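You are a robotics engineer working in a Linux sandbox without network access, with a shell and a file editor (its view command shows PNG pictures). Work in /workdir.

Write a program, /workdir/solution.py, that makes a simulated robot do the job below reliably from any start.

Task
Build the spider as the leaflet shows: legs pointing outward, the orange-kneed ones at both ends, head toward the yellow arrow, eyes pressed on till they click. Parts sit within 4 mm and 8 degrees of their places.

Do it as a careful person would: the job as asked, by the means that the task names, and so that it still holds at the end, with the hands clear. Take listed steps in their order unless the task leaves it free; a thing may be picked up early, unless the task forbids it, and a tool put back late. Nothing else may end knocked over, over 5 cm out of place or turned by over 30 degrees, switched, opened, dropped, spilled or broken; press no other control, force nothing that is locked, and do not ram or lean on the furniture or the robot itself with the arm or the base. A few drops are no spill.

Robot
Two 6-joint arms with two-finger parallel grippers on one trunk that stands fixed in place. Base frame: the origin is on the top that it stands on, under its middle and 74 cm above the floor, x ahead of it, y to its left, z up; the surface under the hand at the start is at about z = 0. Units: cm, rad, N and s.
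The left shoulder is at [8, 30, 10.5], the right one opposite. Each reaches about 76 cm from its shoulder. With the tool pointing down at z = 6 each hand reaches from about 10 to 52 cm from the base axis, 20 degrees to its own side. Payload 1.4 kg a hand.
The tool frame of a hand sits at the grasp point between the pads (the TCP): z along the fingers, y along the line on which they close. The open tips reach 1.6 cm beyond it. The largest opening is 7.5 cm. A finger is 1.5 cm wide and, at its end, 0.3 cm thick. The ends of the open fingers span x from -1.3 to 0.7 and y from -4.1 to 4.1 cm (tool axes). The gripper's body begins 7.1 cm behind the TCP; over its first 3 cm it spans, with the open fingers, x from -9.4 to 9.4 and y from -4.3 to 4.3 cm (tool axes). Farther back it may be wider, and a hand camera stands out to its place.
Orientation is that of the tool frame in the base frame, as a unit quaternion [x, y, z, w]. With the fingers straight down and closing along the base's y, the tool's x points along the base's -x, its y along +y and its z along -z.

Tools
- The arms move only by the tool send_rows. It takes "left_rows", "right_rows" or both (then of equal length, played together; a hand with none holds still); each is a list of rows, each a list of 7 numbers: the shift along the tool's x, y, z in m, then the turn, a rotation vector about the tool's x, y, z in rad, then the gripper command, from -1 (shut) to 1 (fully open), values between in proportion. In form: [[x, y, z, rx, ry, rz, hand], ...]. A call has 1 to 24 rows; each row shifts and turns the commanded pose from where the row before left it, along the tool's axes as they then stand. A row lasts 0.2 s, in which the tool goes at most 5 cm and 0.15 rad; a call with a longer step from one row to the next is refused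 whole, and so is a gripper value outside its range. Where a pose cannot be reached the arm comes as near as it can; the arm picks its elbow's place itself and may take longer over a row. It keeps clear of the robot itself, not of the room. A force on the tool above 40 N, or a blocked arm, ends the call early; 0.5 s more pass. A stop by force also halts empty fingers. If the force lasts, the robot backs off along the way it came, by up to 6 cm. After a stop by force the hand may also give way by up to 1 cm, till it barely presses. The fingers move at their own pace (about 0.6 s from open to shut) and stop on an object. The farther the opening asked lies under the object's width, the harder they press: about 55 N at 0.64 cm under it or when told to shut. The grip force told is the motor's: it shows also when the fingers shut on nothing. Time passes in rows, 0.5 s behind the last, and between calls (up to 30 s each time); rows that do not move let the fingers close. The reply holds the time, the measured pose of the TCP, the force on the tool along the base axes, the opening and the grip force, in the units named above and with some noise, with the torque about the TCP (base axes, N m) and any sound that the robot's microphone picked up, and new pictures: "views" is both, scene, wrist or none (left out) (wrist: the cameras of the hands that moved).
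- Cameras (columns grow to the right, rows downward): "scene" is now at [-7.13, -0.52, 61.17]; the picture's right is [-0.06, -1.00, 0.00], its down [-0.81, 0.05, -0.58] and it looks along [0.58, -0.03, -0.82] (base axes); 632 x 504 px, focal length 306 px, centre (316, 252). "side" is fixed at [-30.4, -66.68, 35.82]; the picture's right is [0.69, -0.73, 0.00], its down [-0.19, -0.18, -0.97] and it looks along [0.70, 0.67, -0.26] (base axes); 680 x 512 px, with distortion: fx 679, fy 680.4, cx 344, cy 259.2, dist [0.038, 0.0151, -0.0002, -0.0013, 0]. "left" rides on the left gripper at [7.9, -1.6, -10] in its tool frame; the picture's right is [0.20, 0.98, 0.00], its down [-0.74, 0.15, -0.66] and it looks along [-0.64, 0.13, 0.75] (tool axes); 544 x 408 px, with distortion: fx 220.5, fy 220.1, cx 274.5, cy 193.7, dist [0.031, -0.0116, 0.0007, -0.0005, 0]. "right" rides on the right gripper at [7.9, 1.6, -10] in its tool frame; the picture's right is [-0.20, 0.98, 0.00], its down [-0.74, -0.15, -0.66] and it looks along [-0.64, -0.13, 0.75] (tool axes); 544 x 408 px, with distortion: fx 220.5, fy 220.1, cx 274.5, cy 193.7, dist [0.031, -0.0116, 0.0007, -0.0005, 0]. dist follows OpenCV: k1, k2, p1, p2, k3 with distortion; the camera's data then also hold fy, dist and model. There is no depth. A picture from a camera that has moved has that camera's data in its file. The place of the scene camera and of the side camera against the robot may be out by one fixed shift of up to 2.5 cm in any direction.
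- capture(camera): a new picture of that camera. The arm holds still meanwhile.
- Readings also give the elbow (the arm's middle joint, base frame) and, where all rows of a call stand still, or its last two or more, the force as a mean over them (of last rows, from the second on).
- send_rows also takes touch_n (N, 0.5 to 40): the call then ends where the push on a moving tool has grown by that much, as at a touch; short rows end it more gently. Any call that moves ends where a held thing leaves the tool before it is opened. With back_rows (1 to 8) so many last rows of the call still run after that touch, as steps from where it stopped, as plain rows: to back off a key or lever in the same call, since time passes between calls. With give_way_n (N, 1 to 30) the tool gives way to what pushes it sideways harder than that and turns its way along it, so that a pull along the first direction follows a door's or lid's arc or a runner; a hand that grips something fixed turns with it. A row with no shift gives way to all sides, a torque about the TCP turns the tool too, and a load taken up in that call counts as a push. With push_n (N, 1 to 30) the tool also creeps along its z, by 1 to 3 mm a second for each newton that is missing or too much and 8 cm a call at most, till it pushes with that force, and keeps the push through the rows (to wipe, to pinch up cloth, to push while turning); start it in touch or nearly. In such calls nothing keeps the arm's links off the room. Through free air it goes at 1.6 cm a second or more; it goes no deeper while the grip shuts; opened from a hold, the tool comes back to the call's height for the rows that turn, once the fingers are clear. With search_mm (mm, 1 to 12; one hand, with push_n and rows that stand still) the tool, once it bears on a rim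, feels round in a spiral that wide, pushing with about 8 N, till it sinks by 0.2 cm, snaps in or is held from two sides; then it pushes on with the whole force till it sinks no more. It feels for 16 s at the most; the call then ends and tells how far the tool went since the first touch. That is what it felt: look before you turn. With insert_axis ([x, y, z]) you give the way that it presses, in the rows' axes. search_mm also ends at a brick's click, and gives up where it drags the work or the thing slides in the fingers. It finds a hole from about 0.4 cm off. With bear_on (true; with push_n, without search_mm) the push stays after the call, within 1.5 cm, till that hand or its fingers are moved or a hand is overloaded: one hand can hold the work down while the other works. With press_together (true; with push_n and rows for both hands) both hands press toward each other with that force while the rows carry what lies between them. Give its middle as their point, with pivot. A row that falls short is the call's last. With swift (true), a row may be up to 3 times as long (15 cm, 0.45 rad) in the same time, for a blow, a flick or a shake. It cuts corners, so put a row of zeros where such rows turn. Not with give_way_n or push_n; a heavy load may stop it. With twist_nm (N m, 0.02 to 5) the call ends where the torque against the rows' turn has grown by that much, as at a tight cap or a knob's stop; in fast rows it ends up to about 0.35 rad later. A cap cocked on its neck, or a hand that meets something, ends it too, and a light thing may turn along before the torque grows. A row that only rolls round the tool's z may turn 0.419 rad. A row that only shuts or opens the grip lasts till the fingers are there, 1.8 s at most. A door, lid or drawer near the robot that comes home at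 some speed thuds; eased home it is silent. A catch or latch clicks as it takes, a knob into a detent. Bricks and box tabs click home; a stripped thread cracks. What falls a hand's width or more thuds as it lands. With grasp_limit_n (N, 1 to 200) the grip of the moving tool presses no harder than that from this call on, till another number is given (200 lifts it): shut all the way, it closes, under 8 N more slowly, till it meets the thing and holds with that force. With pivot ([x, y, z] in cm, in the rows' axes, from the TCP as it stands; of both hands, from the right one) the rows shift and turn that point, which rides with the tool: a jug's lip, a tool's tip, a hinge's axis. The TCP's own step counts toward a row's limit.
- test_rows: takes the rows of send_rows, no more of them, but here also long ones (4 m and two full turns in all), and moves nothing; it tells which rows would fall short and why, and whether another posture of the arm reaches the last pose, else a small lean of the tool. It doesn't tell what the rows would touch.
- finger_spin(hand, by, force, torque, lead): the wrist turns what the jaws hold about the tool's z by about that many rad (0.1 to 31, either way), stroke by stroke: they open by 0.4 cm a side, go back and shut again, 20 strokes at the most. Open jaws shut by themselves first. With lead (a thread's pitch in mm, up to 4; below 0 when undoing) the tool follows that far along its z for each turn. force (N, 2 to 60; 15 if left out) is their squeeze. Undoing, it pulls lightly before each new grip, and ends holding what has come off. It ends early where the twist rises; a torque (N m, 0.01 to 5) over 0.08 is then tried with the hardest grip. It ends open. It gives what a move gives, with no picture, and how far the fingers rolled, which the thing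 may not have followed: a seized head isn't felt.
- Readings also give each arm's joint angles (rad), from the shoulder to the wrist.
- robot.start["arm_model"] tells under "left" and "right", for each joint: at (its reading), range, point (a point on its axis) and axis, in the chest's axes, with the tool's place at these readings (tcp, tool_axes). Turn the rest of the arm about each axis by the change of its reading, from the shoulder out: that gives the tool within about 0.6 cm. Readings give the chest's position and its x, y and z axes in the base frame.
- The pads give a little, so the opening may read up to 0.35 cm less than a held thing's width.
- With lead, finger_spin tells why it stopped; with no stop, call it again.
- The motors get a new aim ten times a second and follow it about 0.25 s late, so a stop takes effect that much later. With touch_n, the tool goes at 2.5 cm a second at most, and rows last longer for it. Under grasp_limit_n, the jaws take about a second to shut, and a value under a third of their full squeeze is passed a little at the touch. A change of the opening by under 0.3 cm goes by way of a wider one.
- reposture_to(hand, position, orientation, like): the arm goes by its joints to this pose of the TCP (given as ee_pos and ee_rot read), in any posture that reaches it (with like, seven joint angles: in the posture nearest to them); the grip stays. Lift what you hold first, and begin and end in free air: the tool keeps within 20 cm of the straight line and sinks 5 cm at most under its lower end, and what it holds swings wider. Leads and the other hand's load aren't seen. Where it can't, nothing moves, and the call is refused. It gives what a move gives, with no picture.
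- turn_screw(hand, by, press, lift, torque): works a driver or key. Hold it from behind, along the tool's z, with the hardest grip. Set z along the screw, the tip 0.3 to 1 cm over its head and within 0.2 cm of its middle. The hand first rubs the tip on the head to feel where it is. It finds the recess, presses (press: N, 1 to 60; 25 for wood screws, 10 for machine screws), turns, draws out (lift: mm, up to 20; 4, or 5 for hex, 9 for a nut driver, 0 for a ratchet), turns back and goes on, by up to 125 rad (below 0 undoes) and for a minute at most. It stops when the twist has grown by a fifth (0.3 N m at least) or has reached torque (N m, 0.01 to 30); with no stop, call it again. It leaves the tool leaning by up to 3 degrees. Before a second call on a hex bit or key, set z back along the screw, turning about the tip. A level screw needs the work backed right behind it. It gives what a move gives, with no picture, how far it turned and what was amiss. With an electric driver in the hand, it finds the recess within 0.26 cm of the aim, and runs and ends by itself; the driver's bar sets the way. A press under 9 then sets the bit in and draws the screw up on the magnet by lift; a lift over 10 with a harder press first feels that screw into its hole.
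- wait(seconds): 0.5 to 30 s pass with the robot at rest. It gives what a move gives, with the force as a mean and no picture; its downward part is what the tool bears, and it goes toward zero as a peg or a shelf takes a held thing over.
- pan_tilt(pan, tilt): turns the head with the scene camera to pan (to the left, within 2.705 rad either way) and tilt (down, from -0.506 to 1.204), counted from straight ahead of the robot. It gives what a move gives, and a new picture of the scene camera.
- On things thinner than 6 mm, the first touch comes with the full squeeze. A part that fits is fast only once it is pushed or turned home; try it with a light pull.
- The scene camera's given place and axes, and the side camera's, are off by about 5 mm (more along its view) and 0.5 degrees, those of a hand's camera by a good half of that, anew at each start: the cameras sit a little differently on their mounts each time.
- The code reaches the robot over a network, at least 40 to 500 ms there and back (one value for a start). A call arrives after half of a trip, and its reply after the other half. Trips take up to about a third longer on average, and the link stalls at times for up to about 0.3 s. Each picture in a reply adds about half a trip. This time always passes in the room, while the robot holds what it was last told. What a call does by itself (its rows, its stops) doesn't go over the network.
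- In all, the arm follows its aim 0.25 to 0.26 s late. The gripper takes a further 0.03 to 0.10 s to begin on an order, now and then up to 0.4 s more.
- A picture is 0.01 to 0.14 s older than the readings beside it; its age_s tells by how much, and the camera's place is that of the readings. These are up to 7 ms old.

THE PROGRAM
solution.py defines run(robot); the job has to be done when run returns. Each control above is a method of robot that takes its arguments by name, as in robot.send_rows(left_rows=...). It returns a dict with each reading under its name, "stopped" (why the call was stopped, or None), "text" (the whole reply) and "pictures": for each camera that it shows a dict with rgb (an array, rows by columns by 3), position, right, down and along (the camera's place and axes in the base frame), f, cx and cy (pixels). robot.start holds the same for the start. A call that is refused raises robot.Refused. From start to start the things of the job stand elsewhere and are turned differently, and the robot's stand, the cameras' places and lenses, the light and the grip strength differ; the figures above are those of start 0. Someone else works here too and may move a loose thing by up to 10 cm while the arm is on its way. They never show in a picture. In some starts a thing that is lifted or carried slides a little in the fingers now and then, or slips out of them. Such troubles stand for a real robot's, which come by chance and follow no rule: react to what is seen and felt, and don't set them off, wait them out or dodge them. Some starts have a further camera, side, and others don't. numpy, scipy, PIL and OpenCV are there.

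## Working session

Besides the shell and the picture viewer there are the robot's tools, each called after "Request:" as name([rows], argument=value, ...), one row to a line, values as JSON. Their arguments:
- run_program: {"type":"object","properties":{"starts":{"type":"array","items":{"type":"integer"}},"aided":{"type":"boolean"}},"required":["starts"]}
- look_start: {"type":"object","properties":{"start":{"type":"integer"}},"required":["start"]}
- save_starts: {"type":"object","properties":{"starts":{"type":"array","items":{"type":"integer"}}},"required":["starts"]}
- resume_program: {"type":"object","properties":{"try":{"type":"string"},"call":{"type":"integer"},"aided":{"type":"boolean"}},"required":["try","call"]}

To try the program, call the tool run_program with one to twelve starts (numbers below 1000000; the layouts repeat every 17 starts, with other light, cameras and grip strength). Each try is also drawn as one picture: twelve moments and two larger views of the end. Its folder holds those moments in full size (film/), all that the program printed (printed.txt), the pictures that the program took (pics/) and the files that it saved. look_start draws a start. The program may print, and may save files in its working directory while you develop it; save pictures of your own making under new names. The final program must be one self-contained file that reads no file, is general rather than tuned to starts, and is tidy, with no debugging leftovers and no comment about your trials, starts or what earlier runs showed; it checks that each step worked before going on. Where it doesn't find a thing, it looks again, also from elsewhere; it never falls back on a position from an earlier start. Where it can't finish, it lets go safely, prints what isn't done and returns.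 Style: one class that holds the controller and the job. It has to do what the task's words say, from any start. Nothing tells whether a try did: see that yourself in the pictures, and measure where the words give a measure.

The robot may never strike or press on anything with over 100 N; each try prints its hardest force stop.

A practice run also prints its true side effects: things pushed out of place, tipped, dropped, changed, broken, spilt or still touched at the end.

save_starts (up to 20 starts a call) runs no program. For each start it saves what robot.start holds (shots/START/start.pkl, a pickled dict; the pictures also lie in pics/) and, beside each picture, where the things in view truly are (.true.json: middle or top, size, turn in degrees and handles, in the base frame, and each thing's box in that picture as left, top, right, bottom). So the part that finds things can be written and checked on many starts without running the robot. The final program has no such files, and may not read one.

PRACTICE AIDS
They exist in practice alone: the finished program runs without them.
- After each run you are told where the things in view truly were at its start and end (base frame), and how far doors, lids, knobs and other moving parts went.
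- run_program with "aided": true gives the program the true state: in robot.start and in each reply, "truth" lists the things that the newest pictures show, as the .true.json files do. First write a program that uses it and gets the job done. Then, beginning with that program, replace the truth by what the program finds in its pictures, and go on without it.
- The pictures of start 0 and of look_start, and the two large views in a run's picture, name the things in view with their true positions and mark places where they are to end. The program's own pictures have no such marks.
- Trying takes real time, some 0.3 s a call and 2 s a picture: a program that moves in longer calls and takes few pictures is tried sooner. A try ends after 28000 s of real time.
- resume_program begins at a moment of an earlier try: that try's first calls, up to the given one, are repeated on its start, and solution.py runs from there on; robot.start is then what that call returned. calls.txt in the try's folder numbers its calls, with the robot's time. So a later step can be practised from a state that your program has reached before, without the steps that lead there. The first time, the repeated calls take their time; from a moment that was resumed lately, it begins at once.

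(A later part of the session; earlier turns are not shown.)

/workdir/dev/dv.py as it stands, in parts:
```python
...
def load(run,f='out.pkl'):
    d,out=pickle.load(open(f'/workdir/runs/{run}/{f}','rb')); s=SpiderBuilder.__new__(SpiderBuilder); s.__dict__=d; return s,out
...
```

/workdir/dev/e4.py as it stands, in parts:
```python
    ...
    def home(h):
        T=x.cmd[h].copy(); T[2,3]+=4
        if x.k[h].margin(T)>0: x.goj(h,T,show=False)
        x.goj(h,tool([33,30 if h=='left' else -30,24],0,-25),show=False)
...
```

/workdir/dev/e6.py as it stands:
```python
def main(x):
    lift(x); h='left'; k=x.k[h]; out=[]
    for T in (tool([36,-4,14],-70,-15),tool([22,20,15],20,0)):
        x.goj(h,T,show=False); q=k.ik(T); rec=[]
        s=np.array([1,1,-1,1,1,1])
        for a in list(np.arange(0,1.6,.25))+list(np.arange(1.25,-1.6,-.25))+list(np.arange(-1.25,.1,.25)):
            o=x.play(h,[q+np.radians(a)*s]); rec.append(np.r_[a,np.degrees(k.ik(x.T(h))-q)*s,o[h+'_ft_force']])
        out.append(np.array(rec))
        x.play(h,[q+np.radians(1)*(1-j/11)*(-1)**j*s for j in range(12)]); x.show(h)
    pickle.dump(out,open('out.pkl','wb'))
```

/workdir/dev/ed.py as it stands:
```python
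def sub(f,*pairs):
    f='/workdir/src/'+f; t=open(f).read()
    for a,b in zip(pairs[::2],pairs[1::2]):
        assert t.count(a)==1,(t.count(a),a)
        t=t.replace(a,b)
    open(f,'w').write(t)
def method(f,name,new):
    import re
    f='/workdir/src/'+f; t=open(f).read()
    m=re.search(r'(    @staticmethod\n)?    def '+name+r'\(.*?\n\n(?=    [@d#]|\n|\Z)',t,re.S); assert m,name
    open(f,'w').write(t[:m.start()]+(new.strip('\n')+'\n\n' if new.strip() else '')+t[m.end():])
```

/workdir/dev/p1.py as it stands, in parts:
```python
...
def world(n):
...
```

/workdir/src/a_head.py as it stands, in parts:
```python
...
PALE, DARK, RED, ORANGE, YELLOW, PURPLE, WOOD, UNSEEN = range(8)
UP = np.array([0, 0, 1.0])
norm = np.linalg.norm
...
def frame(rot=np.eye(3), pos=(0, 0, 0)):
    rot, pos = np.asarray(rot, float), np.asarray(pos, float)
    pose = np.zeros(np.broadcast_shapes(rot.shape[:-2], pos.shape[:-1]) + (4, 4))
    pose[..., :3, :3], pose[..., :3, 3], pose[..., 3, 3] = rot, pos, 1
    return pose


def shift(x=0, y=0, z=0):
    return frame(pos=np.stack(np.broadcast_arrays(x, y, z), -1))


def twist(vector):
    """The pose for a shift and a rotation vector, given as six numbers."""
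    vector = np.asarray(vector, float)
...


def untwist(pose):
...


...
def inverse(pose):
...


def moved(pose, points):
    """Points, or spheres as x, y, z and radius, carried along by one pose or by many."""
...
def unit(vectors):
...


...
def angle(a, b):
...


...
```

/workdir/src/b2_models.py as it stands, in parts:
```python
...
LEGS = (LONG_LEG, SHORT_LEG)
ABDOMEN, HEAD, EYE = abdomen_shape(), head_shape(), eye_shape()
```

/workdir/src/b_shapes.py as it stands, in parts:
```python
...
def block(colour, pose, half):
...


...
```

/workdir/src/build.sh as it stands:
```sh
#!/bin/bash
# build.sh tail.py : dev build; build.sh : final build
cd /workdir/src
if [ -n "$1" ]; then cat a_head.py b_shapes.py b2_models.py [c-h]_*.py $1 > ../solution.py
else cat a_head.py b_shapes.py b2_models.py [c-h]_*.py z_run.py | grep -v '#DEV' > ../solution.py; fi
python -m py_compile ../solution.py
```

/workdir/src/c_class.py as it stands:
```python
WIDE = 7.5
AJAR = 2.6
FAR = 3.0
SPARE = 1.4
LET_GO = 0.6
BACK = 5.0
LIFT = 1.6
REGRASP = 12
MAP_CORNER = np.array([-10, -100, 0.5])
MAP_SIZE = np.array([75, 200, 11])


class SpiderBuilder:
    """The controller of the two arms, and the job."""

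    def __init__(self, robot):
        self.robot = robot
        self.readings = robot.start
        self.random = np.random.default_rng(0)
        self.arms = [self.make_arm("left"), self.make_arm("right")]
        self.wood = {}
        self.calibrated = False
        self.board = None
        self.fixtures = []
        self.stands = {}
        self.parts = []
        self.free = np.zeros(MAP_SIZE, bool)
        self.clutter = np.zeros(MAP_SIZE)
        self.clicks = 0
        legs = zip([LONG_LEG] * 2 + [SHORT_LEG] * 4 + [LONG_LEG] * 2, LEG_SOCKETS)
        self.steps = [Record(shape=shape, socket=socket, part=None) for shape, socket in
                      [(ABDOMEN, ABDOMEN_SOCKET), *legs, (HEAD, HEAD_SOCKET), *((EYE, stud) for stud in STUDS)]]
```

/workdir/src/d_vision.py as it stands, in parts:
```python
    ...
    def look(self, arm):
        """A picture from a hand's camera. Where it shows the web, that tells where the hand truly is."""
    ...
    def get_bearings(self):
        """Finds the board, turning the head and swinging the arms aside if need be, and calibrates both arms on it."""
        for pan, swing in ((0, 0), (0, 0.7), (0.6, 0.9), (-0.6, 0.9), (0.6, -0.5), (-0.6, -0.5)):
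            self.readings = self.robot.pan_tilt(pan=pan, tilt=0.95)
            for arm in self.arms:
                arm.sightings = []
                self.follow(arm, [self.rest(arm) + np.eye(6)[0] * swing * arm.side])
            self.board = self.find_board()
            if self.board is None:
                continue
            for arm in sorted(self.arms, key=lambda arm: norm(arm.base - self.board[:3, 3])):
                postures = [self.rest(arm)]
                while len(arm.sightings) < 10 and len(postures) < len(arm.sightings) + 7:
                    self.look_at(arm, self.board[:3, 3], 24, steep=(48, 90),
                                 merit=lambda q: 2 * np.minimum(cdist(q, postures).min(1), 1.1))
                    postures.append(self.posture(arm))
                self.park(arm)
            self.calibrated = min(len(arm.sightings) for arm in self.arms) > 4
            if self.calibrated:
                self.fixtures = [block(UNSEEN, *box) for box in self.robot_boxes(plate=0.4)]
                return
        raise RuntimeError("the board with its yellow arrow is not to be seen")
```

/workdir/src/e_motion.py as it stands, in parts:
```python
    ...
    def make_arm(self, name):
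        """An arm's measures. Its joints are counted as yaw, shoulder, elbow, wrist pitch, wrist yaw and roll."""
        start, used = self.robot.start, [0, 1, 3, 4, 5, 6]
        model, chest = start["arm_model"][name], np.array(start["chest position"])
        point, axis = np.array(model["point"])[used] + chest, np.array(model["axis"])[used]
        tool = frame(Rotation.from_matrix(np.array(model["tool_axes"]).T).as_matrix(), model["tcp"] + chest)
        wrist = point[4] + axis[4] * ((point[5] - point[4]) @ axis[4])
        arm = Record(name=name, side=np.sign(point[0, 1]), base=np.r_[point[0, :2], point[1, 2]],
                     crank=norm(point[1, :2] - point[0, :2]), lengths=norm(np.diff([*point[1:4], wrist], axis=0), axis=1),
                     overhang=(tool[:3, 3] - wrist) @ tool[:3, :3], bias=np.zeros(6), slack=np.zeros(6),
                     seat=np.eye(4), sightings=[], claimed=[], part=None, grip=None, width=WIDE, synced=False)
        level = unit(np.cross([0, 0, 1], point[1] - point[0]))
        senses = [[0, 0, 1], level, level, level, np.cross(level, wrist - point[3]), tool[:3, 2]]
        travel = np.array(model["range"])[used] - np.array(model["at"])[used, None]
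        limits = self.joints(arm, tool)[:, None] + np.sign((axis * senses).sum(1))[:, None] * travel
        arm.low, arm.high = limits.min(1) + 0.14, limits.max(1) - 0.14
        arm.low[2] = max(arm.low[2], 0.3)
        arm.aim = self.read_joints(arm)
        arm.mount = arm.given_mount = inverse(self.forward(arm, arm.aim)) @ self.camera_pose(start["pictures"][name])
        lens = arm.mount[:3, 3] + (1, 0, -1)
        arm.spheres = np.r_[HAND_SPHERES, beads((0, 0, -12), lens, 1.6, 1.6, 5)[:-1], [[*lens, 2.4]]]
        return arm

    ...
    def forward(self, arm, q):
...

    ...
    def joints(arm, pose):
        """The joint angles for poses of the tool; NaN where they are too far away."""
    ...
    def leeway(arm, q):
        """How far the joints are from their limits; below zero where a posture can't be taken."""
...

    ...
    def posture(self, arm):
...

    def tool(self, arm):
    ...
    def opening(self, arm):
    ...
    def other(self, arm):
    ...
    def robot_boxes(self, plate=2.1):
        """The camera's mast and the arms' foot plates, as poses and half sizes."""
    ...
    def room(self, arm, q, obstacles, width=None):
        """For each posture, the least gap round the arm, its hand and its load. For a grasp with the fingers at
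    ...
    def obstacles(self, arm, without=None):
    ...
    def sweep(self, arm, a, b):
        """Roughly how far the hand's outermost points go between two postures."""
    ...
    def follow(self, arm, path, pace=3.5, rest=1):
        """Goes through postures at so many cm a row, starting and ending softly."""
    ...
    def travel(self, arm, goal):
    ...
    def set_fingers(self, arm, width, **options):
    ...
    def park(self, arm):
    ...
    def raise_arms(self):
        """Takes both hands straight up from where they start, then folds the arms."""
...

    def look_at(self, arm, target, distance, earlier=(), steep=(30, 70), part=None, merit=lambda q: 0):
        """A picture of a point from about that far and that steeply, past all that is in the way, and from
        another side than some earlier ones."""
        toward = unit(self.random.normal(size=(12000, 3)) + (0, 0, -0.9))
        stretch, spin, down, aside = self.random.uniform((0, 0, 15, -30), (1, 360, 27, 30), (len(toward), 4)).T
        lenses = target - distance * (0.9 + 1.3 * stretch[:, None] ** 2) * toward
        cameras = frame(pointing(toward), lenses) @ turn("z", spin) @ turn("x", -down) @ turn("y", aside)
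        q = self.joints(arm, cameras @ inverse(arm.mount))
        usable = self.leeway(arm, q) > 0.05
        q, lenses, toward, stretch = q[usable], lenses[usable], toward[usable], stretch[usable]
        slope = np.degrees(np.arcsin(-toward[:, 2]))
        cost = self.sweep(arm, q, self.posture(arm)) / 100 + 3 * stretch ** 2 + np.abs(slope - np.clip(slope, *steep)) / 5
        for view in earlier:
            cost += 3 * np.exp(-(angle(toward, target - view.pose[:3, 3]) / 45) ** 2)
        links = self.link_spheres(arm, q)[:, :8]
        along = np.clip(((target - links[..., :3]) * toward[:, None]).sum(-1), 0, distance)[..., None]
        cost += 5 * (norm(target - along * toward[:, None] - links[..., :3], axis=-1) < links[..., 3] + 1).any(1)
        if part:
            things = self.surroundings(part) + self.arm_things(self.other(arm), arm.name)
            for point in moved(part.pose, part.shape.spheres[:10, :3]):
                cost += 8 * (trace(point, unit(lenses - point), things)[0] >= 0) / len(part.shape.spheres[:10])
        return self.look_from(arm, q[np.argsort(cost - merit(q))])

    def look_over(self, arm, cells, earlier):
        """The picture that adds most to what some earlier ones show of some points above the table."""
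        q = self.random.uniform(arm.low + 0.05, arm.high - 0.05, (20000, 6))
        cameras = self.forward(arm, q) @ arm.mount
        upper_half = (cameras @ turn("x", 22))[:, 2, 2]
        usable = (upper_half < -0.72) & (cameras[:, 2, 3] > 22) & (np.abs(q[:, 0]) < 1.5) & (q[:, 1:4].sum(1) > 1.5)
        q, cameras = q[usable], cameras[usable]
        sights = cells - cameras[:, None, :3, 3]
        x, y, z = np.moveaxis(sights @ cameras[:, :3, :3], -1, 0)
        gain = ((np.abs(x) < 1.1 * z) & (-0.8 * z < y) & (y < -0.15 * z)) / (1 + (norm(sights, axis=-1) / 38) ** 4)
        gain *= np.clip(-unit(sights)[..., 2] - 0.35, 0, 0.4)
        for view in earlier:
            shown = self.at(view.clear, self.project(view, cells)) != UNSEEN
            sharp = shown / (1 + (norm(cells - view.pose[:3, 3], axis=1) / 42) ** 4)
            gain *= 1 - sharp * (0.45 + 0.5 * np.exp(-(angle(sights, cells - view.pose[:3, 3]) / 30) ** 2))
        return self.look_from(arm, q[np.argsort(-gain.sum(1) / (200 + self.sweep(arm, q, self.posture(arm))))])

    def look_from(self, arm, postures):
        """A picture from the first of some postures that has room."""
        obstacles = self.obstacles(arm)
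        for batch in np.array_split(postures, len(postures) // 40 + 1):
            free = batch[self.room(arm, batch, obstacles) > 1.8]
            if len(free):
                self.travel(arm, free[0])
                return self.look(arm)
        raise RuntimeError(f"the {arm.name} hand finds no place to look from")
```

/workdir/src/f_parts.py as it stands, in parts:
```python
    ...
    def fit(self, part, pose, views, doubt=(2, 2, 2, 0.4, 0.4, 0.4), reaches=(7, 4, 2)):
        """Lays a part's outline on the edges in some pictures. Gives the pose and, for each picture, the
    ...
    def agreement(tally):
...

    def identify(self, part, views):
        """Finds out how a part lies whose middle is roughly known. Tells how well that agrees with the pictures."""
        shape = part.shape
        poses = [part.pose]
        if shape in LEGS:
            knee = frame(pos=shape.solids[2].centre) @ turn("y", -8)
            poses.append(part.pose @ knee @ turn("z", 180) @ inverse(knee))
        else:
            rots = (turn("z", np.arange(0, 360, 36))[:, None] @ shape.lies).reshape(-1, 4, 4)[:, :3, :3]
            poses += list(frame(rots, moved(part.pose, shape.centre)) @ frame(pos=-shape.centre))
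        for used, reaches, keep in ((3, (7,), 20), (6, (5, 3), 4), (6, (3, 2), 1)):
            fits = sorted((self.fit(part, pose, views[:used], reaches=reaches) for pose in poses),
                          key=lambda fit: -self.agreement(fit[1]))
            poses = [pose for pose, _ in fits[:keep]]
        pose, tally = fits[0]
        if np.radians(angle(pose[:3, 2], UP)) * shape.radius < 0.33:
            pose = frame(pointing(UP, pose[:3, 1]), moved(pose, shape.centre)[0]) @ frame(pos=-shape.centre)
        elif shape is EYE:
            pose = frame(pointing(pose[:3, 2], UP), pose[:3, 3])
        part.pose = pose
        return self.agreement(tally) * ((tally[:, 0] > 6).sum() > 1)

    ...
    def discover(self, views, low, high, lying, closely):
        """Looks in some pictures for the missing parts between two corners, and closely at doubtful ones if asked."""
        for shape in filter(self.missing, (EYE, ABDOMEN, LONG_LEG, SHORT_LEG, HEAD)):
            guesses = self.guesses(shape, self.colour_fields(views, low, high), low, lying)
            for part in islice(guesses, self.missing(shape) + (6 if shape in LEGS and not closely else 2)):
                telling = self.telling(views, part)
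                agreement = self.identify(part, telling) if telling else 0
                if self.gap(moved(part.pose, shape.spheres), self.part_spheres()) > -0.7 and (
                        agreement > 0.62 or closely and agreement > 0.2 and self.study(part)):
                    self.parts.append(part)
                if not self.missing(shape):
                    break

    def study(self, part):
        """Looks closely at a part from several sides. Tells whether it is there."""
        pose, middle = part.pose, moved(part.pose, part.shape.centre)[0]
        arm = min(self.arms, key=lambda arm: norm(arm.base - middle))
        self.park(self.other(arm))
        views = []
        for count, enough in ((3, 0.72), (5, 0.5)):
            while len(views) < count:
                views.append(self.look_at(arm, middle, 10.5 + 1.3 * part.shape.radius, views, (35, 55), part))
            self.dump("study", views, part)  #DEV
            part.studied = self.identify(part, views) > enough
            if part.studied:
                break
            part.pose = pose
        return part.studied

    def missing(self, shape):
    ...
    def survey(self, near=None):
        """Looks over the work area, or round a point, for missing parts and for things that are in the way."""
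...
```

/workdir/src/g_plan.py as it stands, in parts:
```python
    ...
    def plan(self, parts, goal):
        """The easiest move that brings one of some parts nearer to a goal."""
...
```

```bash
cd /workdir/dev; cat > ../src/h_job.py <<'EOF'
    # ---------------------------------------------------------------------------- handling

    def locate(self, part, views, doubt, tries=1):
        """Corrects a part's pose, which is good to so many cm and rad, from some pictures. Tells whether they show it."""
        doubt, pivot = np.repeat(doubt, 3), frame(pos=part.shape.centre)
        best, pose = 0, part.pose
        for spread in np.linspace(0, 3, tries):
            start = part.pose @ pivot @ twist(self.random.normal(size=6) * doubt * spread) @ inverse(pivot)
            found, tally = self.fit(part, start, views, doubt)
            if self.agreement(tally) > best + 0.03:
                best, pose = self.agreement(tally), found
            if best > 0.7:
                break
        self.dump("locate", views, part, doubt, pose, best)  #DEV
        if best > 0.45:
            part.pose = pose
        return best > 0.45

    def forget(self, part):
        self.parts = [other for other in self.parts if other is not part]
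        self.last_seen = moved(part.pose, part.shape.centre)[0]

    def pick(self, move):
        """Takes a part and lifts it, after a look at whether it is still there."""
        arm, part = move.arm, move.part
        way_in = self.joints(arm, part.pose @ move.grasp @ shift(z=[-BACK, -BACK / 2, 0]))
        spare = next((spare for spare in (1.6, 1.2, 0.9)
                      if self.room(arm, way_in, self.obstacles(arm, part), move.width + spare).min() > spare / 3), LET_GO)
        self.set_fingers(arm, move.width + spare)
        self.travel(arm, way_in[0])
        self.settle(arm)
        if not self.locate(part, [self.look(arm)], (0.12, 0.02), tries=4):
            self.forget(part)
            raise RuntimeError(f"the {part.shape.name} is no longer where it was")
        self.ease(arm, part.pose @ move.grasp)
        self.set_fingers(arm, 0)
        self.note("grip", self.opening(arm), move.width)  #DEV
        if abs(self.opening(arm) - move.width) > 0.25 + 0.06 * move.width:
            self.let_go(arm, max(move.width, self.opening(arm)))
            self.forget(part)
            raise RuntimeError(f"the fingers have missed the {part.shape.name}")
        arm.part, arm.grip, part.width = part, inverse(move.grasp), self.opening(arm)
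        self.slide(arm, shift(z=part.shape.peg + LIFT) @ part.pose @ move.grasp, 0.7)

    def let_go(self, arm, width):
        arm.part = None
        self.set_fingers(arm, width + LET_GO)
        self.ease(arm, self.aimed(arm) @ shift(z=-BACK), calm=0)

    def above(self, arm, goal, height):
        return shift(z=height) @ goal @ inverse(arm.grip)

    def track(self, arm, watchers, doubt):
        """Finds out how a part sits in the fingers."""
        views = [self.look(watcher) for watcher in watchers]
        part = arm.part
        part.pose = self.tool(arm) @ arm.grip
        if not self.locate(part, views, doubt, tries=25):
            raise RuntimeError(f"the {part.shape.name} is not to be made out in the fingers")
        arm.grip = inverse(self.tool(arm)) @ part.pose
        return views

    def insert(self, arm, goal, base=None):
        """Brings the part in the hand over its socket, under the eyes of both hands' cameras, and pushes it home."""
        part, watcher = arm.part, self.other(arm)
        peg = part.shape.peg
        self.travel(arm, self.joints(arm, self.above(arm, goal, peg + LIFT)))
        part.pose = self.tool(arm) @ arm.grip
        arm.claimed = self.joints(arm, self.above(arm, goal, 0) @ shift(z=[0, -BACK]))
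        self.watch(watcher, part, goal[:3, 3] + UP, self.tool(arm) @ arm.mount)
        arm.claimed = []
        self.track(arm, self.arms, (0.4, 0.1))
        for attempt in range(4):
            trim = np.zeros(3)
            for _ in range(3):
                self.ease(arm, frame(pos=trim) @ self.above(arm, goal, peg + 0.4))
                views = self.track(arm, self.arms, (0.2, 0.04))
                if base:
                    socket = inverse(base.pose) @ goal
                    self.locate(base, views, (0.1, 0.02))
                    goal = base.pose @ socket
                error = (shift(z=peg + 0.4) @ goal - part.pose) @ (0, 0, 0 if base else -peg, 1)
                self.note("hover", error[:3], np.degrees(untwist(inverse(goal) @ part.pose)[3:]))  #DEV
                if norm(error[:2]) < 0.15:
                    break
            self.ease(arm, self.above(arm, goal, peg - 0.8))
            lag = (self.tool(arm) - self.aimed(arm))[2, 3]
            self.note("entered", (self.tool(arm) - self.aimed(arm))[:3, 3], self.readings[arm.name + "_ft_force"], self.clicks)  #DEV
            if lag < 0.35:
                break
        else:
            raise RuntimeError(f"the {part.shape.name} doesn't find its socket")
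        clicks = self.clicks
        for push in (0.3, 0.6, 1.0, 1.5, 2.0)[:5 if base else 1]:
            self.ease(arm, self.above(arm, goal, -push))
            self.note("pushed", (self.tool(arm) - self.aimed(arm))[:3, 3], self.readings[arm.name + "_ft_force"], self.clicks)  #DEV
            if self.clicks > clicks:
                break
        self.ease(arm, self.tool(arm))
        self.track(arm, self.arms, (0.2, 0.04))
        self.note("seated", untwist(inverse(goal) @ part.pose) * np.repeat([1, 57.3], 3))  #DEV
        self.let_go(arm, part.width)
        if not self.locate(part, [self.look(arm) for arm in self.arms], (0.2, 0.04), tries=10):
            self.forget(part)
            raise RuntimeError(f"the {part.shape.name} hasn't stayed where it was put")
        self.note("left", untwist(inverse(goal) @ part.pose) * np.repeat([1, 57.3], 3))  #DEV

    def watch(self, arm, part, target, camera):
        """Takes a hand's camera to where it sees a part across the view of another camera."""
        along = unit((target - camera[:3, 3])[:2])

        def across(q):
            return -3 * (unit((target - (self.forward(arm, q) @ arm.mount)[:, :3, 3])[:, :2]) @ along) ** 2

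        self.face(arm, target, 17, steep=(25, 50), part=part, merit=across)

    def put_down(self, arm, pose):
        part = arm.part
        self.travel(arm, self.joints(arm, self.above(arm, pose, part.shape.peg + LIFT)))
        self.track(arm, [arm], (0.1, 0.03))
        self.ease(arm, self.above(arm, pose, 0))
        part.pose, part.studied = pose, False
        self.let_go(arm, part.width)

    # ----------------------------------------------------------------------------- the job

    def advance(self, step):
        """Makes one move toward getting a step of the leaflet done."""
        base = self.steps[9].part if step.shape is EYE else None
        goal = (base.pose if base else self.board) @ step.socket
        if self.missing(step.shape):
            near, self.last_seen = self.last_seen, None
            self.survey(near)
        loose = [part for part in self.parts if part.shape is step.shape and all(done.part is not part for done in self.steps)]
        if not loose:
            raise RuntimeError(f"no {step.shape.name} is to be seen")
        for part in loose:
            if not part.studied and not (part.shape in LEGS and part.pose[2, 2] > 0.95) and not self.study(part):
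                self.forget(part)
                raise RuntimeError(f"the {part.shape.name} is no longer where it was")
        for arm in self.arms:
            self.park(arm)
        move = self.plan(loose, goal)
        self.note("move", move)  #DEV
        self.pick(move)
        if move.stop.socket:
            self.insert(move.arm, move.stop.pose, base)
        else:
            self.put_down(move.arm, move.stop.pose)
        if move.last:
            step.part = move.part
        self.park(self.other(move.arm))

    def build(self):
        self.raise_arms()
        self.get_bearings()
        for step in self.steps:
            for _ in range(6):
                try:
                    self.advance(step)
                except RuntimeError as trouble:
                    print(trouble)
                    if any(arm.part for arm in self.arms):
                        return
                if step.part:
                    break
EOF
cat > ../src/x_dev.py <<'EOF'


import pickle,time,copy,traceback,os
np.set_printoptions(precision=2,suppress=True,linewidth=200)
SHAPES={x.name:x for x in (*LEGS,ABDOMEN,HEAD,EYE)}
class Pick(pickle.Pickler):
    def persistent_id(s,o):
        if isinstance(o,Record) and SHAPES.get(getattr(o,'name',None)) is o: return o.name
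class Dev(SpiderBuilder):
    n=0
    def log(s,*a):
        with open('log.txt','a') as f: print('%.0f'%s.readings['time'],*a,file=f)
    def note(s,tag,*a):
        if tag=='move':
            m=a[0]; a=(m.part.shape.name,m.arm.name,'cost %.1f w%.1f'%(m.cost,m.width),m.part.pose[:3,3],'tilt %.0f'%angle(m.part.pose[:3,2],UP),'>',m.stop.pose[:3,3],'tool %.0f>%.0f'%(angle((m.part.pose@m.grasp)[:3,2],-UP),angle((m.stop.pose@m.grasp)[:3,2],-UP)),m.last)
            s.log('MOVE',*a); return
        s.log('  ',tag,*[np.round(x,2) if isinstance(x,(list,float)) else x for x in a])
    def dump(s,tag,*a):
        Dev.n+=1; d=dict(s.__dict__); d['robot']=None; d['readings']={k:v for k,v in s.readings.items() if k!='pictures'}
        d['clutter']=s.clutter.astype('f2')
        os.makedirs('dump',exist_ok=True)
        with open('dump/%03d.pkl'%Dev.n,'wb') as f: Pick(f).dump((d,(tag,)+a))
        if tag=='locate':
            v,p,_,pose,best=a; s.log('     #%d'%Dev.n,'locate',p.shape.name,'%.2f'%best,[x.play for x in v],untwist(inverse(p.pose)@pose)*np.repeat([1,57.3],3))
        else: s.log('     #%d'%Dev.n,tag)
    def identify(s,p,v):
        a=super().identify(p,v); s.log('     identify',p.shape.name,len(v),'%.2f'%a,moved(p.pose,p.shape.centre)[0].round(1),'tilt %.0f'%angle(p.pose[:3,2],UP)); return a
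    def send(s,*a,**k):
        try: super().send(*a,**k)
        finally:
            for l in s.readings['text'].split('\n'):
                if not l.startswith(('left_','right_','time','chest','head pan')) and l.strip(): s.log('  TEXT',l[:300])
    def advance(s,step):
        try: super().advance(step)
        except RuntimeError as e: s.log('TROUBLE',e); s.dump('trouble'); raise
def run(robot):
    s=Dev(robot)
    try: s.build()
    except Exception: s.log(traceback.format_exc()); s.dump('crash'); print('CRASH')
    s.log('cpu',time.process_time())
EOF
python - <<'EOF'
from ed import *
sub('c_class.py','        self.clicks = 0\n','        self.clicks = 0\n        self.last_seen = None\n','SPARE = 1.4\n','')
method('e_motion.py','slide','''
    def aimed(self, arm):
        return self.forward(arm, arm.aim + arm.bias + arm.slack)

    def line(self, arm, pose, count):
        """So many postures that take the tool straight to a pose."""
        start = self.aimed(arm)
        path = self.joints(arm, start @ twist(np.linspace(0, 1, count + 1)[1:, None] * untwist(inverse(start) @ pose)))
        if self.leeway(arm, path).min() < -0.1:
            raise RuntimeError(f"the {arm.name} arm can't go straight there")
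        return path

    def slide(self, arm, pose, pace=1.0, rest=1):
        self.follow(arm, self.line(arm, pose, 6), pace, rest)
''')
method('e_motion.py','settle','''
    def ease(self, arm, pose, calm=7):
        """Goes slowly straight to a pose. The joints rock on the way, and ever less for so many rows at its
        end, so that friction doesn't keep them off their aim."""
        way = untwist(inverse(self.aimed(arm)) @ pose)
        path = self.line(arm, pose, int(norm(way[:3]) / 0.5 + norm(way[3:]) / 0.05) + 2)
        swings = np.r_[np.ones(len(path)), np.linspace(0.9, 0, calm)]
        swings[::2] *= -1
        self.send(arm, np.r_[path, np.tile(path[-1], (calm, 1))] - arm.bias - arm.slack + np.outer(swings, ROCKING))

    def settle(self, arm):
        self.ease(arm, self.aimed(arm))
''')
sub('c_class.py','REGRASP = 12\n','REGRASP = 12\nROCKING = np.radians(0.7) * np.array([1, 1, -1, 1, 1, 1])\n')
sub('e_motion.py','def look_at(self','def face(self','''"""A picture of a point from about that far and that steeply, past all that is in the way, and from
        another side than some earlier ones."""''','''"""Aims a hand's camera at a point from about that far and that steeply, past all that is in the way,
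        and from another side than some earlier pictures."""''','return self.look_from(arm, q[np.argsort(cost - merit(q))])','self.take_posture(arm, q[np.argsort(cost - merit(q))])',
'        return self.look_from(arm, q[np.argsort(-gain.sum(1) / (200 + self.sweep(arm, q, self.posture(arm))))])\n','        self.take_posture(arm, q[np.argsort(-gain.sum(1) / (200 + self.sweep(arm, q, self.posture(arm))))])\n        return self.look(arm)\n',
'def look_from(','def take_posture(','A picture from the first of','Goes to the first of','''                self.travel(arm, free[0])
                return self.look(arm)''','''                return self.travel(arm, free[0])''')
sub('d_vision.py','''self.look_at(arm, self.board[:3, 3], 24, steep=(48, 90),
                                 merit=lambda q: 2 * np.minimum(cdist(q, postures).min(1), 1.1))
''','''self.face(arm, self.board[:3, 3], 24, steep=(48, 90),
                              merit=lambda q: 2 * np.minimum(cdist(q, postures).min(1), 1.1))
                    self.look(arm)
''')
sub('f_parts.py','''                views.append(self.look_at(arm, middle, 10.5 + 1.3 * part.shape.radius, views, (35, 55), part))
''','''                self.face(arm, middle, 10.5 + 1.3 * part.shape.radius, views, (35, 55), part)
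                views.append(self.look(arm))
''','agreement > 0.62 or','agreement > (0.5 if shape is EYE else 0.62) or')
EOF
cat >> dv.py <<'EOF'
class Unp(pickle.Unpickler):
    def persistent_load(s,n): return {x.name:x for x in (*LEGS,ABDOMEN,HEAD,EYE)}[n]
def dump(run,n):
    import glob
    d,out=Unp(open(glob.glob(f'/workdir/runs/{run}/dump/{int(n):03d}.pkl')[0],'rb')).load(); s=SpiderBuilder.__new__(SpiderBuilder); s.__dict__=d; s.clutter=s.clutter.astype(float); s.dump=s.note=lambda *a:0; return s,out[1:]
EOF
../src/build.sh x_dev.py
cat > smoke.py <<'EOF'
from p1 import *
import os; os.chdir('/tmp'); os.system('rm -f log.txt')
s=world(int(sys.argv[1])); s.__class__=Dev; s.calibrated=True; s.fixtures=[block(UNSEEN,*b) for b in s.robot_boxes(.4)]
for p in s.parts: p.studied=True
Dev.sight_web=lambda s,v,rough:(None,0); Dev.dump=lambda *a:0
Dev.fit=lambda s,p,pose,v,*a,**k:(pose,np.array([[100,100]]*2))
pk=Dev.pick
def pick(s,m): s.w=m.width; pk(s,m)
Dev.pick=pick; s.w=0
Dev.opening=lambda s,a: s.readings[a.name+'_opening'] or s.w
s.raise_arms=s.get_bearings=lambda:0
s.build(); print(s.readings['time'],s.robot.calls,time.process_time())
EOF
python smoke.py 0; grep -c . /tmp/log.txt
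```

```text
450.399999999983 220 13.720007779
92
```

Request:
run_program(starts=[0])

```text
start 0: the program ran to its end; ended at 650 s after 296 calls; force stops 0; side effects: spider leg2 is still touched; picture: runs/015_start0/film.png
truly, at the start (base frame, cm): web board middle [34.7, 1.5, 2.6], turned -93.0 degrees; long spider leg middle [37.9, -27.8, 6.1], turned 5.0 degrees; long spider leg middle [37.6, -23.7, 6.1], turned 5.0 degrees; short spider leg middle [37.0, -32.1, 5.5], turned 5.0 degrees; short spider leg middle [35.9, -19.6, 5.5], turned 5.0 degrees; short spider leg middle [44.5, 21.9, 5.5], turned 0.0 degrees; short spider leg middle [44.4, 30.3, 5.5], turned 0.0 degrees; long spider leg middle [45.8, 26.1, 6.1], turned 0.0 degrees; long spider leg middle [45.7, 34.5, 6.1], turned 0.0 degrees; spider abdomen middle [23.8, -36.6, 3.6], turned -96.0 degrees; spider head middle [30.1, 33.9, 3.8], turned 47.0 degrees; spider eye middle [25.9, 21.4, 2.2], turned -53.0 degrees; spider eye middle [35.8, 20.2, 2.2], turned 4.0 degrees; parts stand middle [39.2, 28.2, 2.4], turned -90.0 degrees; parts stand middle [31.2, -26.3, 2.4], turned -85.0 degrees; yellow plug middle [34.9, -46.0, 0.7], turned 176.0 degrees
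truly, at the end (base frame, cm): web board middle [34.7, 1.5, 2.6], turned -93.0 degrees; long spider leg middle [43.1, 6.8, 6.5], turned 35.0 degrees; long spider leg middle [37.6, -23.7, 6.1], turned 5.0 degrees; short spider leg middle [37.6, 8.5, 7.3], turned 70.0 degrees; short spider leg middle [35.9, -19.6, 5.5], turned 5.0 degrees; short spider leg middle [36.9, -5.7, 5.9], turned -76.0 degrees; short spider leg middle [44.4, 30.3, 5.5], turned 0.0 degrees; long spider leg middle [45.8, 26.1, 6.1], turned 0.0 degrees; long spider leg middle [42.5, -4.7, 6.5], turned -42.0 degrees; spider abdomen middle [44.8, 1.0, 5.4], turned -94.0 degrees; spider head middle [30.1, 33.9, 3.8], turned 47.0 degrees; spider eye middle [25.9, 21.4, 2.2], turned -53.0 degrees; spider eye middle [35.8, 20.2, 2.2], turned 4.0 degrees; parts stand middle [39.2, 28.2, 2.4], turned -90.0 degrees; leaflet middle [67.5, 0.0, 13.3], turned -90.0 degrees; parts stand middle [31.2, -26.3, 2.4], turned -85.0 degrees
the short leg doesn't find its socket
```

```bash
cd /workdir/runs/015_start0; grep -v identify log.txt | sed 's/  */ /g' | cut -c1-150
```

```text
2 TEXT left joints allow a turn about the tool's z of: [2.094, -2.094]
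4 TEXT left joints allow a turn about the tool's z of: [2.094, -2.094]
5 TEXT left joints allow a turn about the tool's z of: [2.269, -2.269]
8 TEXT right joints allow a turn about the tool's z of: [2.094, -2.094]
10 TEXT right joints allow a turn about the tool's z of: [2.094, -2.094]
12 TEXT right joints allow a turn about the tool's z of: [2.269, -2.269]
16 TEXT left joints allow a turn about the tool's z of: [2.269, -2.269]
17 TEXT right joints allow a turn about the tool's z of: [2.269, -2.269]
21 TEXT left joints allow a turn about the tool's z of: [3.316, -0.698]
30 TEXT left joints allow a turn about the tool's z of: [1.396, -2.793]
34 TEXT left joints allow a turn about the tool's z of: [0.175, -4.014]
44 TEXT left joints allow a turn about the tool's z of: [0.349, -3.84]
51 TEXT left joints allow a turn about the tool's z of: [1.571, -2.618]
55 TEXT left joints allow a turn about the tool's z of: [2.618, -1.571]
59 TEXT left joints allow a turn about the tool's z of: [2.443, -1.745]
67 TEXT left joints allow a turn about the tool's z of: [3.84, -0.349]
74 TEXT left joints allow a turn about the tool's z of: [1.396, -2.793]
81 TEXT left joints allow a turn about the tool's z of: [4.014, -0.175]
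90 TEXT left joints allow a turn about the tool's z of: [3.84, -0.349]
93 TEXT left joints allow a turn about the tool's z of: [3.316, -0.873]
96 TEXT left joints allow a turn about the tool's z of: [2.094, -2.269]
100 TEXT right joints allow a turn about the tool's z of: [1.047, -3.142]
108 TEXT right joints allow a turn about the tool's z of: [3.142, -0.873]
118 TEXT right joints allow a turn about the tool's z of: [2.094, -2.094]
122 TEXT right joints allow a turn about the tool's z of: [1.047, -3.142]
126 TEXT right joints allow a turn about the tool's z of: [0.175, -1.047]
132 TEXT right joints allow a turn about the tool's z of: [2.094, -2.094]
137 TEXT right joints allow a turn about the tool's z of: [3.665, -0.524]
142 TEXT right joints allow a turn about the tool's z of: [2.443, -1.745]
146 TEXT right joints allow a turn about the tool's z of: [1.222, -2.967]
150 TEXT right joints allow a turn about the tool's z of: [0.524, -3.665]
153 TEXT right joints allow a turn about the tool's z of: [0.873, -3.142]
156 TEXT right joints allow a turn about the tool's z of: [2.094, -2.269]
159 TEXT left joints allow a turn about the tool's z of: [1.047, -3.316]
164 TEXT left joints allow a turn about the tool's z of: [2.967, -1.222]
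166 TEXT left joints allow a turn about the tool's z of: [2.793, -1.571]
172 TEXT left joints allow a turn about the tool's z of: [3.84, -0.349]
175 TEXT left joints allow a turn about the tool's z of: [3.316, -1.222]
179 TEXT left joints allow a turn about the tool's z of: [4.014, -0.175]
183 TEXT left joints allow a turn about the tool's z of: [3.142, -1.047]
188 TEXT left joints allow a turn about the tool's z of: [0.349, -4.014]
193 TEXT left joints allow a turn about the tool's z of: [2.094, -2.269]
196 TEXT right joints allow a turn about the tool's z of: [3.142, -1.222]
199 TEXT right joints allow a turn about the tool's z of: [2.793, -1.396]
202 TEXT right joints allow a turn about the tool's z of: [1.92, -2.269]
206 TEXT right joints allow a turn about the tool's z of: [0.349, -3.84]
208 TEXT right joints allow a turn about the tool's z of: [0.175, -1.396]
217 TEXT right joints allow a turn about the tool's z of: [3.665, -0.698]
224 TEXT right joints allow a turn about the tool's z of: [1.222, -3.491]
224 #1 survey
248 TEXT right joints allow a turn about the tool's z of: [1.047, -3.316]
254 TEXT right joints allow a turn about the tool's z of: [4.014, -0.349]
260 TEXT right joints allow a turn about the tool's z of: [2.967, -1.571]
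260 #2 study
266 TEXT right joints allow a turn about the tool's z of: [2.094, -2.269]
266 MOVE abdomen right cost 26.2 w5.7 [ 23.19 -36.89 1.75] tilt 0 > [36.08 -6.82 3.2 ] tool 8>8 False
268 TEXT right joints allow a turn about the tool's z of: [2.094, -2.269]
270 TEXT right joints allow a turn about the tool's z of: [2.443, -1.92]
273 TEXT right joints allow a turn about the tool's z of: [2.443, -1.92]
273 #3 locate abdomen 0.92 [0.1] [-0.03 0.03 0.21 -0.98 -0.46 0.13]
278 TEXT right joints allow a turn about the tool's z of: [2.443, -1.92]
280 TEXT right joints allow a turn about the tool's z of: [2.443, -1.92]
280 grip 5.64 5.7
282 TEXT right joints allow a turn about the tool's z of: [2.443, -1.92]
288 TEXT right joints allow a turn about the tool's z of: [1.571, -2.443]
288 #4 locate abdomen 0.84 [0.03] [ 0.07 0. 0.21 0.51 0.14 -0.13]
292 TEXT right joints allow a turn about the tool's z of: [1.571, -2.443]
293 TEXT right joints allow a turn about the tool's z of: [1.571, -2.443]
296 TEXT right joints allow a turn about the tool's z of: [1.745, -2.443]
301 TEXT right joints allow a turn about the tool's z of: [1.571, -2.618]
306 TEXT right joints allow a turn about the tool's z of: [3.84, -0.175]
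315 TEXT right joints allow a turn about the tool's z of: [0.698, -3.491]
315 #5 study
322 TEXT right joints allow a turn about the tool's z of: [2.094, -2.269]
322 MOVE abdomen right cost 1.5 w5.7 [36.08 -6.6 3.3 ] tilt 0 > [44.47 0.84 3.45] tool 30>30 True
324 TEXT right joints allow a turn about the tool's z of: [2.094, -2.269]
327 TEXT right joints allow a turn about the tool's z of: [1.571, -2.618]
330 TEXT right joints allow a turn about the tool's z of: [1.571, -2.618]
330 #6 locate abdomen 0.75 [0.03] [ 0.03 -0.09 0. -0.55 -0.07 -0.13]
335 TEXT right joints allow a turn about the tool's z of: [1.571, -2.618]
337 TEXT right joints allow a turn about the tool's z of: [1.571, -2.618]
337 grip 5.64 5.7
339 TEXT right joints allow a turn about the tool's z of: [1.571, -2.618]
342 TEXT right joints allow a turn about the tool's z of: [1.222, -2.793]
345 TEXT left joints allow a turn about the tool's z of: [1.92, -2.443]
345 #7 locate abdomen 0.68 [0.03, 0.03] [ 0.08 0.04 -0.09 -0.26 0.08 0.08]
350 TEXT right joints allow a turn about the tool's z of: [1.222, -2.967]
350 #8 locate abdomen 0.66 [0.03, 0.03] [ 0.03 0.07 -0.03 0.42 0.2 0.29]
350 hover [ 0.15 -0.02 0.27] [-0.1 -0.09 0.39]
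354 TEXT right joints allow a turn about the tool's z of: [1.222, -2.967]
354 #9 locate abdomen 0.69 [0.03, 0.03] [-0.04 -0.05 0.01 -0.26 -0.3 0.85]
354 hover [0.18 0.07 0.4 ] [-0.49 -0.68 0.99]
359 TEXT right joints allow a turn about the tool's z of: [1.222, -2.967]
359 #10 locate abdomen 0.65 [0.03, 0.03] [-0.01 -0. -0.01 0.17 0.04 -0.46]
359 hover [0.09 0.1 0.23] [-0.16 -0.11 -0.56]
364 TEXT right joints allow a turn about the tool's z of: [1.222, -2.967]
364 entered [-0.07 0. 0.04] [-0.7 -1.5 -0.5] 0
367 TEXT right joints allow a turn about the tool's z of: [1.222, -2.967]
367 pushed [-0.07 0.01 0.33] [0.3 0. 1.2] 0
369 TEXT right joints allow a turn about the tool's z of: [1.222, -2.967]
369 #11 locate abdomen 0.60 [0.03, 0.03] [ 0.05 0.1 0.05 1.41 -0.41 0.36]
369 seated [-0.01 0.02 0.13 1.36 -0.3 0.4 ]
373 TEXT right joints allow a turn about the tool's z of: [1.222, -2.967]
376 TEXT right joints allow a turn about the tool's z of: [1.222, -2.967]
376 #12 locate abdomen 0.79 [0.03, 0.03] [-0.01 -0.11 -0.08 -1.82 0.49 -1.2 ]
376 left [-0.01 -0.09 0.04 -0.46 0.2 -0.8 ]
380 TEXT left joints allow a turn about the tool's z of: [2.094, -2.269]
388 TEXT right joints allow a turn about the tool's z of: [2.094, -2.269]
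388 MOVE long leg left cost 1.2 w1.2 [39.13 34.56 4.88] tilt 0 > [37.5 -0.46 5.2 ] tool 30>30 True
390 TEXT left joints allow a turn about the tool's z of: [2.094, -2.269]
392 TEXT left joints allow a turn about the tool's z of: [1.92, -2.269]
395 TEXT left joints allow a turn about the tool's z of: [1.92, -2.269]
395 #13 locate long leg 0.86 [0.1] [-0.04 -0.04 0.11 0.32 0.03 -0.11]
400 TEXT left joints allow a turn about the tool's z of: [1.92, -2.269]
401 TEXT left joints allow a turn about the tool's z of: [1.92, -2.269]
401 grip 1.13 1.2
403 TEXT left joints allow a turn about the tool's z of: [1.92, -2.269]
411 TEXT left joints allow a turn about the tool's z of: [2.094, -2.094]
419 TEXT right joints allow a turn about the tool's z of: [4.014, -0.349]
419 #14 locate long leg 0.76 [0.03, 0.03] [-0.02 0.09 0.26 1.56 0.01 2.22]
423 TEXT left joints allow a turn about the tool's z of: [2.094, -2.094]
423 #15 locate long leg 0.63 [0.03, 0.03] [ 0.07 -0. -0.04 -0.4 -0.52 -0.37]
423 hover [ 0.03 -0.05 0.13] [-0.24 -0.08 -0.19]
428 TEXT left joints allow a turn about the tool's z of: [2.094, -2.094]
428 entered [ 0.09 -0.02 -0.11] [-1. 1.5 -0.9] 0
431 TEXT left joints allow a turn about the tool's z of: [2.094, -2.094]
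431 pushed [0.11 0.09 0.67] [-0.8 1.1 0.8] 0
434 TEXT left joints allow a turn about the tool's z of: [2.094, -2.094]
434 #16 locate long leg 0.58 [0.03, 0.03] [-0.26 -0.03 -0.06 -1.35 2.02 -0.72]
434 seated [-0.2 -0. 0.23 -1.34 1.08 -0.43]
436 TEXT left joints allow a turn about the tool's z of: [2.094, -2.094]
440 TEXT left joints allow a turn about the tool's z of: [2.094, -2.094]
440 #17 locate long leg 0.70 [0.03, 0.03] [ 0.19 -0.01 -0.18 1.49 -1.3 -0.86]
440 left [-0.01 -0.01 0.05 0.14 -0.24 -1.29]
449 TEXT right joints allow a turn about the tool's z of: [2.094, -2.269]
452 TEXT left joints allow a turn about the tool's z of: [2.094, -2.269]
452 MOVE long leg right cost 1.3 w1.2 [ 31.24 -28.76 4.92] tilt 0 > [37.67 2.85 5.2 ] tool 30>30 True
454 TEXT right joints allow a turn about the tool's z of: [2.094, -2.269]
456 TEXT right joints allow a turn about the tool's z of: [2.269, -2.094]
458 TEXT right joints allow a turn about the tool's z of: [2.269, -2.094]
458 #18 locate long leg 0.86 [0.03] [-0.08 -0.03 -0.02 -0.2 -0.31 0.18]
463 TEXT right joints allow a turn about the tool's z of: [2.094, -2.094]
465 TEXT right joints allow a turn about the tool's z of: [2.094, -2.094]
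465 grip 1.13 1.2
467 TEXT right joints allow a turn about the tool's z of: [2.094, -2.094]
476 TEXT right joints allow a turn about the tool's z of: [1.745, -2.269]
479 TEXT left joints allow a turn about the tool's z of: [3.665, -0.524]
479 #19 locate long leg 0.82 [0.03, 0.03] [ 0.03 -0.07 -0.12 -1.18 0.04 -0.76]
483 TEXT right joints allow a turn about the tool's z of: [1.92, -2.269]
483 #20 locate long leg 0.79 [0.03, 0.03] [-0.07 0.04 0.01 0.07 0.08 -0.12]
483 hover [0.22 0.06 0.01] [ 0.02 0.48 -0.07]
487 TEXT right joints allow a turn about the tool's z of: [1.92, -2.269]
487 #21 locate long leg 0.80 [0.03, 0.03] [ 0.03 0.02 0.01 0.19 0.06 -0.14]
487 hover [ 0.02 0.15 -0. ] [ 0.07 0.51 -0.17]
490 TEXT right joints allow a turn about the tool's z of: [1.92, -2.269]
490 #22 locate long leg 0.78 [0.03, 0.03] [ 0. -0.04 -0.02 -0.49 -0.06 0.22]
490 hover [0.01 0.18 0.19] [-0.52 0.31 0.25]
494 TEXT right joints allow a turn about the tool's z of: [1.92, -2.269]
494 entered [ 0.05 -0.07 0.22] [-0.9 -1.5 -0.1] 0
497 TEXT right joints allow a turn about the tool's z of: [1.92, -2.269]
497 pushed [0.06 0. 0.35] [0.5 0.6 1.2] 0
500 TEXT right joints allow a turn about the tool's z of: [1.92, -2.269]
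500 #23 locate long leg 0.74 [0.03, 0.03] [ 0.06 -0.02 0. 0.84 0.33 -0.32]
500 seated [ 0.07 -0.03 0.16 0.97 0.36 -0.76]
502 TEXT right joints allow a turn about the tool's z of: [1.92, -2.269]
505 TEXT right joints allow a turn about the tool's z of: [1.92, -2.269]
505 #24 locate long leg 0.84 [0.03, 0.03] [-0.04 0.01 -0.09 -1.08 -0.14 0.58]
505 left [ 0.03 -0.01 0.07 -0.11 0.22 -0.18]
509 TEXT left joints allow a turn about the tool's z of: [2.094, -2.269]
513 TEXT right joints allow a turn about the tool's z of: [2.094, -2.269]
513 MOVE short leg left cost 3.5 w1.2 [39.16 21.87 4.82] tilt 0 > [35.51 -0.82 5.2 ] tool 32>32 True
514 TEXT left joints allow a turn about the tool's z of: [2.094, -2.269]
517 TEXT left joints allow a turn about the tool's z of: [2.618, -1.571]
520 TEXT left joints allow a turn about the tool's z of: [2.618, -1.571]
520 #25 locate short leg 0.83 [0.03] [-0.08 -0.03 0.09 0.14 0.29 -0.1 ]
524 TEXT left joints allow a turn about the tool's z of: [2.618, -1.571]
526 TEXT left joints allow a turn about the tool's z of: [2.618, -1.571]
526 grip 1.19 1.2
528 TEXT left joints allow a turn about the tool's z of: [2.618, -1.571]
535 TEXT left joints allow a turn about the tool's z of: [1.745, -2.443]
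538 TEXT right joints allow a turn about the tool's z of: [0.524, -3.84]
538 #26 locate short leg 0.82 [0.03, 0.03] [-0.04 0.05 0.18 0.17 -0.38 -0.01]
542 TEXT left joints allow a turn about the tool's z of: [1.745, -2.443]
542 #27 locate short leg 0.81 [0.03, 0.03] [-0.03 -0.06 -0. -0.86 0.21 0.26]
542 hover [ 0.29 -0.06 0.17] [-1.01 0.46 0.15]
545 TEXT left joints allow a turn about the tool's z of: [1.745, -2.443]
545 #28 locate short leg 0.83 [0.03, 0.03] [-0.04 -0.02 0.04 -0.17 -0.03 0.07]
545 hover [ 0.02 -0.18 0.26] [-0.33 0.29 0.05]
549 TEXT left joints allow a turn about the tool's z of: [1.745, -2.443]
549 #29 locate short leg 0.81 [0.03, 0.03] [ 0.01 0.03 -0.04 0.24 0.05 -0.01]
549 hover [ 0.02 -0.16 0.21] [-0.07 0.29 0.03]
553 TEXT left joints allow a turn about the tool's z of: [1.745, -2.443]
553 entered [0.02 0.08 0.55] [-2. 0.5 1.7] 0
556 TEXT left joints allow a turn about the tool's z of: [1.745, -2.443]
556 #30 locate short leg 0.81 [0.03, 0.03] [ 0.01 -0.01 0.01 0.09 0.1 0.02]
556 hover [ 0.03 -0.12 0.18] [-0.06 0.31 0.01]
559 TEXT left joints allow a turn about the tool's z of: [1.745, -2.443]
559 entered [0.03 0.08 0.56] [-2.8 1.9 0.7] 0
562 TEXT left joints allow a turn about the tool's z of: [1.745, -2.443]
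562 #31 locate short leg 0.84 [0.03, 0.03] [0.01 0.03 0.01 0.21 0.12 0.07]
562 hover [ 0.11 -0.18 0.25] [0.19 0.36 0.23]
566 TEXT left joints allow a turn about the tool's z of: [1.745, -2.443]
566 #32 locate short leg 0.81 [0.03, 0.03] [-0.01 0.01 0.01 -0.04 -0.01 -0.03]
566 hover [ 0.03 -0.2 0.13] [-0.16 0.36 0.19]
569 TEXT left joints allow a turn about the tool's z of: [1.745, -2.443]
569 #33 locate short leg 0.81 [0.03, 0.03] [-0.02 -0.02 -0.03 0.05 -0. 0.25]
569 hover [ 0.12 -0.14 0.2 ] [-0.12 0.17 0.01]
573 TEXT left joints allow a turn about the tool's z of: [1.745, -2.443]
573 entered [-0.11 0.09 -0.05] [ 0.4 0.3 -1.5] 0
576 TEXT left joints allow a turn about the tool's z of: [1.745, -2.443]
576 pushed [-0.05 0.07 0.33] [-0.3 -0.7 2.3] 0
579 TEXT left joints allow a turn about the tool's z of: [1.745, -2.443]
579 #34 locate short leg 0.83 [0.03, 0.03] [-0.01 -0.04 0.07 -0.88 0.41 0.64]
579 seated [-0.07 -0.06 0.07 -0.59 0.05 0.77]
581 TEXT left joints allow a turn about the tool's z of: [1.745, -2.443]
584 TEXT left joints allow a turn about the tool's z of: [1.745, -2.443]
584 #35 locate short leg 0.79 [0.03, 0.03] [ 0. 0.02 0.05 -0.18 0.82 -0.22]
584 left [-0.07 -0.04 0.12 -0.77 0.87 0.55]
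588 TEXT right joints allow a turn about the tool's z of: [2.094, -2.269]
591 TEXT left joints allow a turn about the tool's z of: [2.094, -2.269]
591 MOVE short leg right cost 3.3 w1.2 [ 31.61 -32.96 4.9 ] tilt 0 > [35.73 3.42 5.2 ] tool 32>32 True
593 TEXT right joints allow a turn about the tool's z of: [2.094, -2.269]
595 TEXT right joints allow a turn about the tool's z of: [2.094, -2.269]
598 TEXT right joints allow a turn about the tool's z of: [2.094, -2.269]
598 #36 locate short leg 0.83 [0.1] [ 0.01 0.08 0.16 -0.18 0.65 -0.39]
602 TEXT right joints allow a turn about the tool's z of: [2.094, -2.269]
604 TEXT right joints allow a turn about the tool's z of: [2.094, -2.269]
604 grip 1.19 1.2
606 TEXT right joints allow a turn about the tool's z of: [2.094, -2.269]
613 TEXT right joints allow a turn about the tool's z of: [2.269, -1.92]
617 TEXT left joints allow a turn about the tool's z of: [3.84, -0.524]
617 #37 locate short leg 0.80 [0.03, 0.03] [ 0.06 0. 0.02 1.68 -0.36 -0.02]
622 TEXT right joints allow a turn about the tool's z of: [2.269, -1.92]
622 #38 locate short leg 0.85 [0.03, 0.03] [-0.05 0. 0.01 0.22 -0. -0.12]
622 hover [ 0.18 -0.04 0.15] [ 0.24 0.28 -0.19]
625 TEXT right joints allow a turn about the tool's z of: [2.269, -1.92]
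625 #39 locate short leg 0.83 [0.03, 0.03] [ 0.01 0.04 -0.01 0.14 -0.08 0.15]
625 hover [0.1 0.01 0.01] [ 0.14 0.07 -0.12]
629 TEXT right joints allow a turn about the tool's z of: [2.269, -1.92]
629 entered [ 0.03 -0.03 0.58] [0.4 2. 2.5] 0
632 TEXT right joints allow a turn about the tool's z of: [2.269, -1.92]
632 #40 locate short leg 0.82 [0.03, 0.03] [-0.04 -0. -0.01 -0.02 -0.01 -0.17]
632 hover [-0.05 0.06 0.04] [ 0.06 0.34 -0.34]
636 TEXT right joints allow a turn about the tool's z of: [2.269, -1.92]
636 entered [-0.01 -0.02 0.63] [-1.6 -1.5 -0.4] 0
639 TEXT right joints allow a turn about the tool's z of: [2.269, -1.92]
639 #41 locate short leg 0.80 [0.03, 0.03] [ 0.05 -0.01 -0.03 -0.08 0.02 -0.04]
639 hover [-0.09 0.04 0.01] [-0.05 0.19 -0.24]
642 TEXT right joints allow a turn about the tool's z of: [2.269, -1.92]
642 entered [0.05 0.04 0.63] [-0.4 -0.6 2.9] 0
646 TEXT right joints allow a turn about the tool's z of: [2.269, -1.92]
646 #42 locate short leg 0.81 [0.03, 0.03] [ 0.01 -0.01 0.04 0.04 0.01 -0.17]
646 hover [-0.03 0.11 0.06] [-0.11 0.42 -0.16]
649 TEXT right joints allow a turn about the tool's z of: [2.269, -1.92]
649 entered [ 0.03 -0.03 0.57] [-2.5 -1. 0.6] 0
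649 TROUBLE the short leg doesn't find its socket
649 #43 trouble
649 cpu 67.452985154
```

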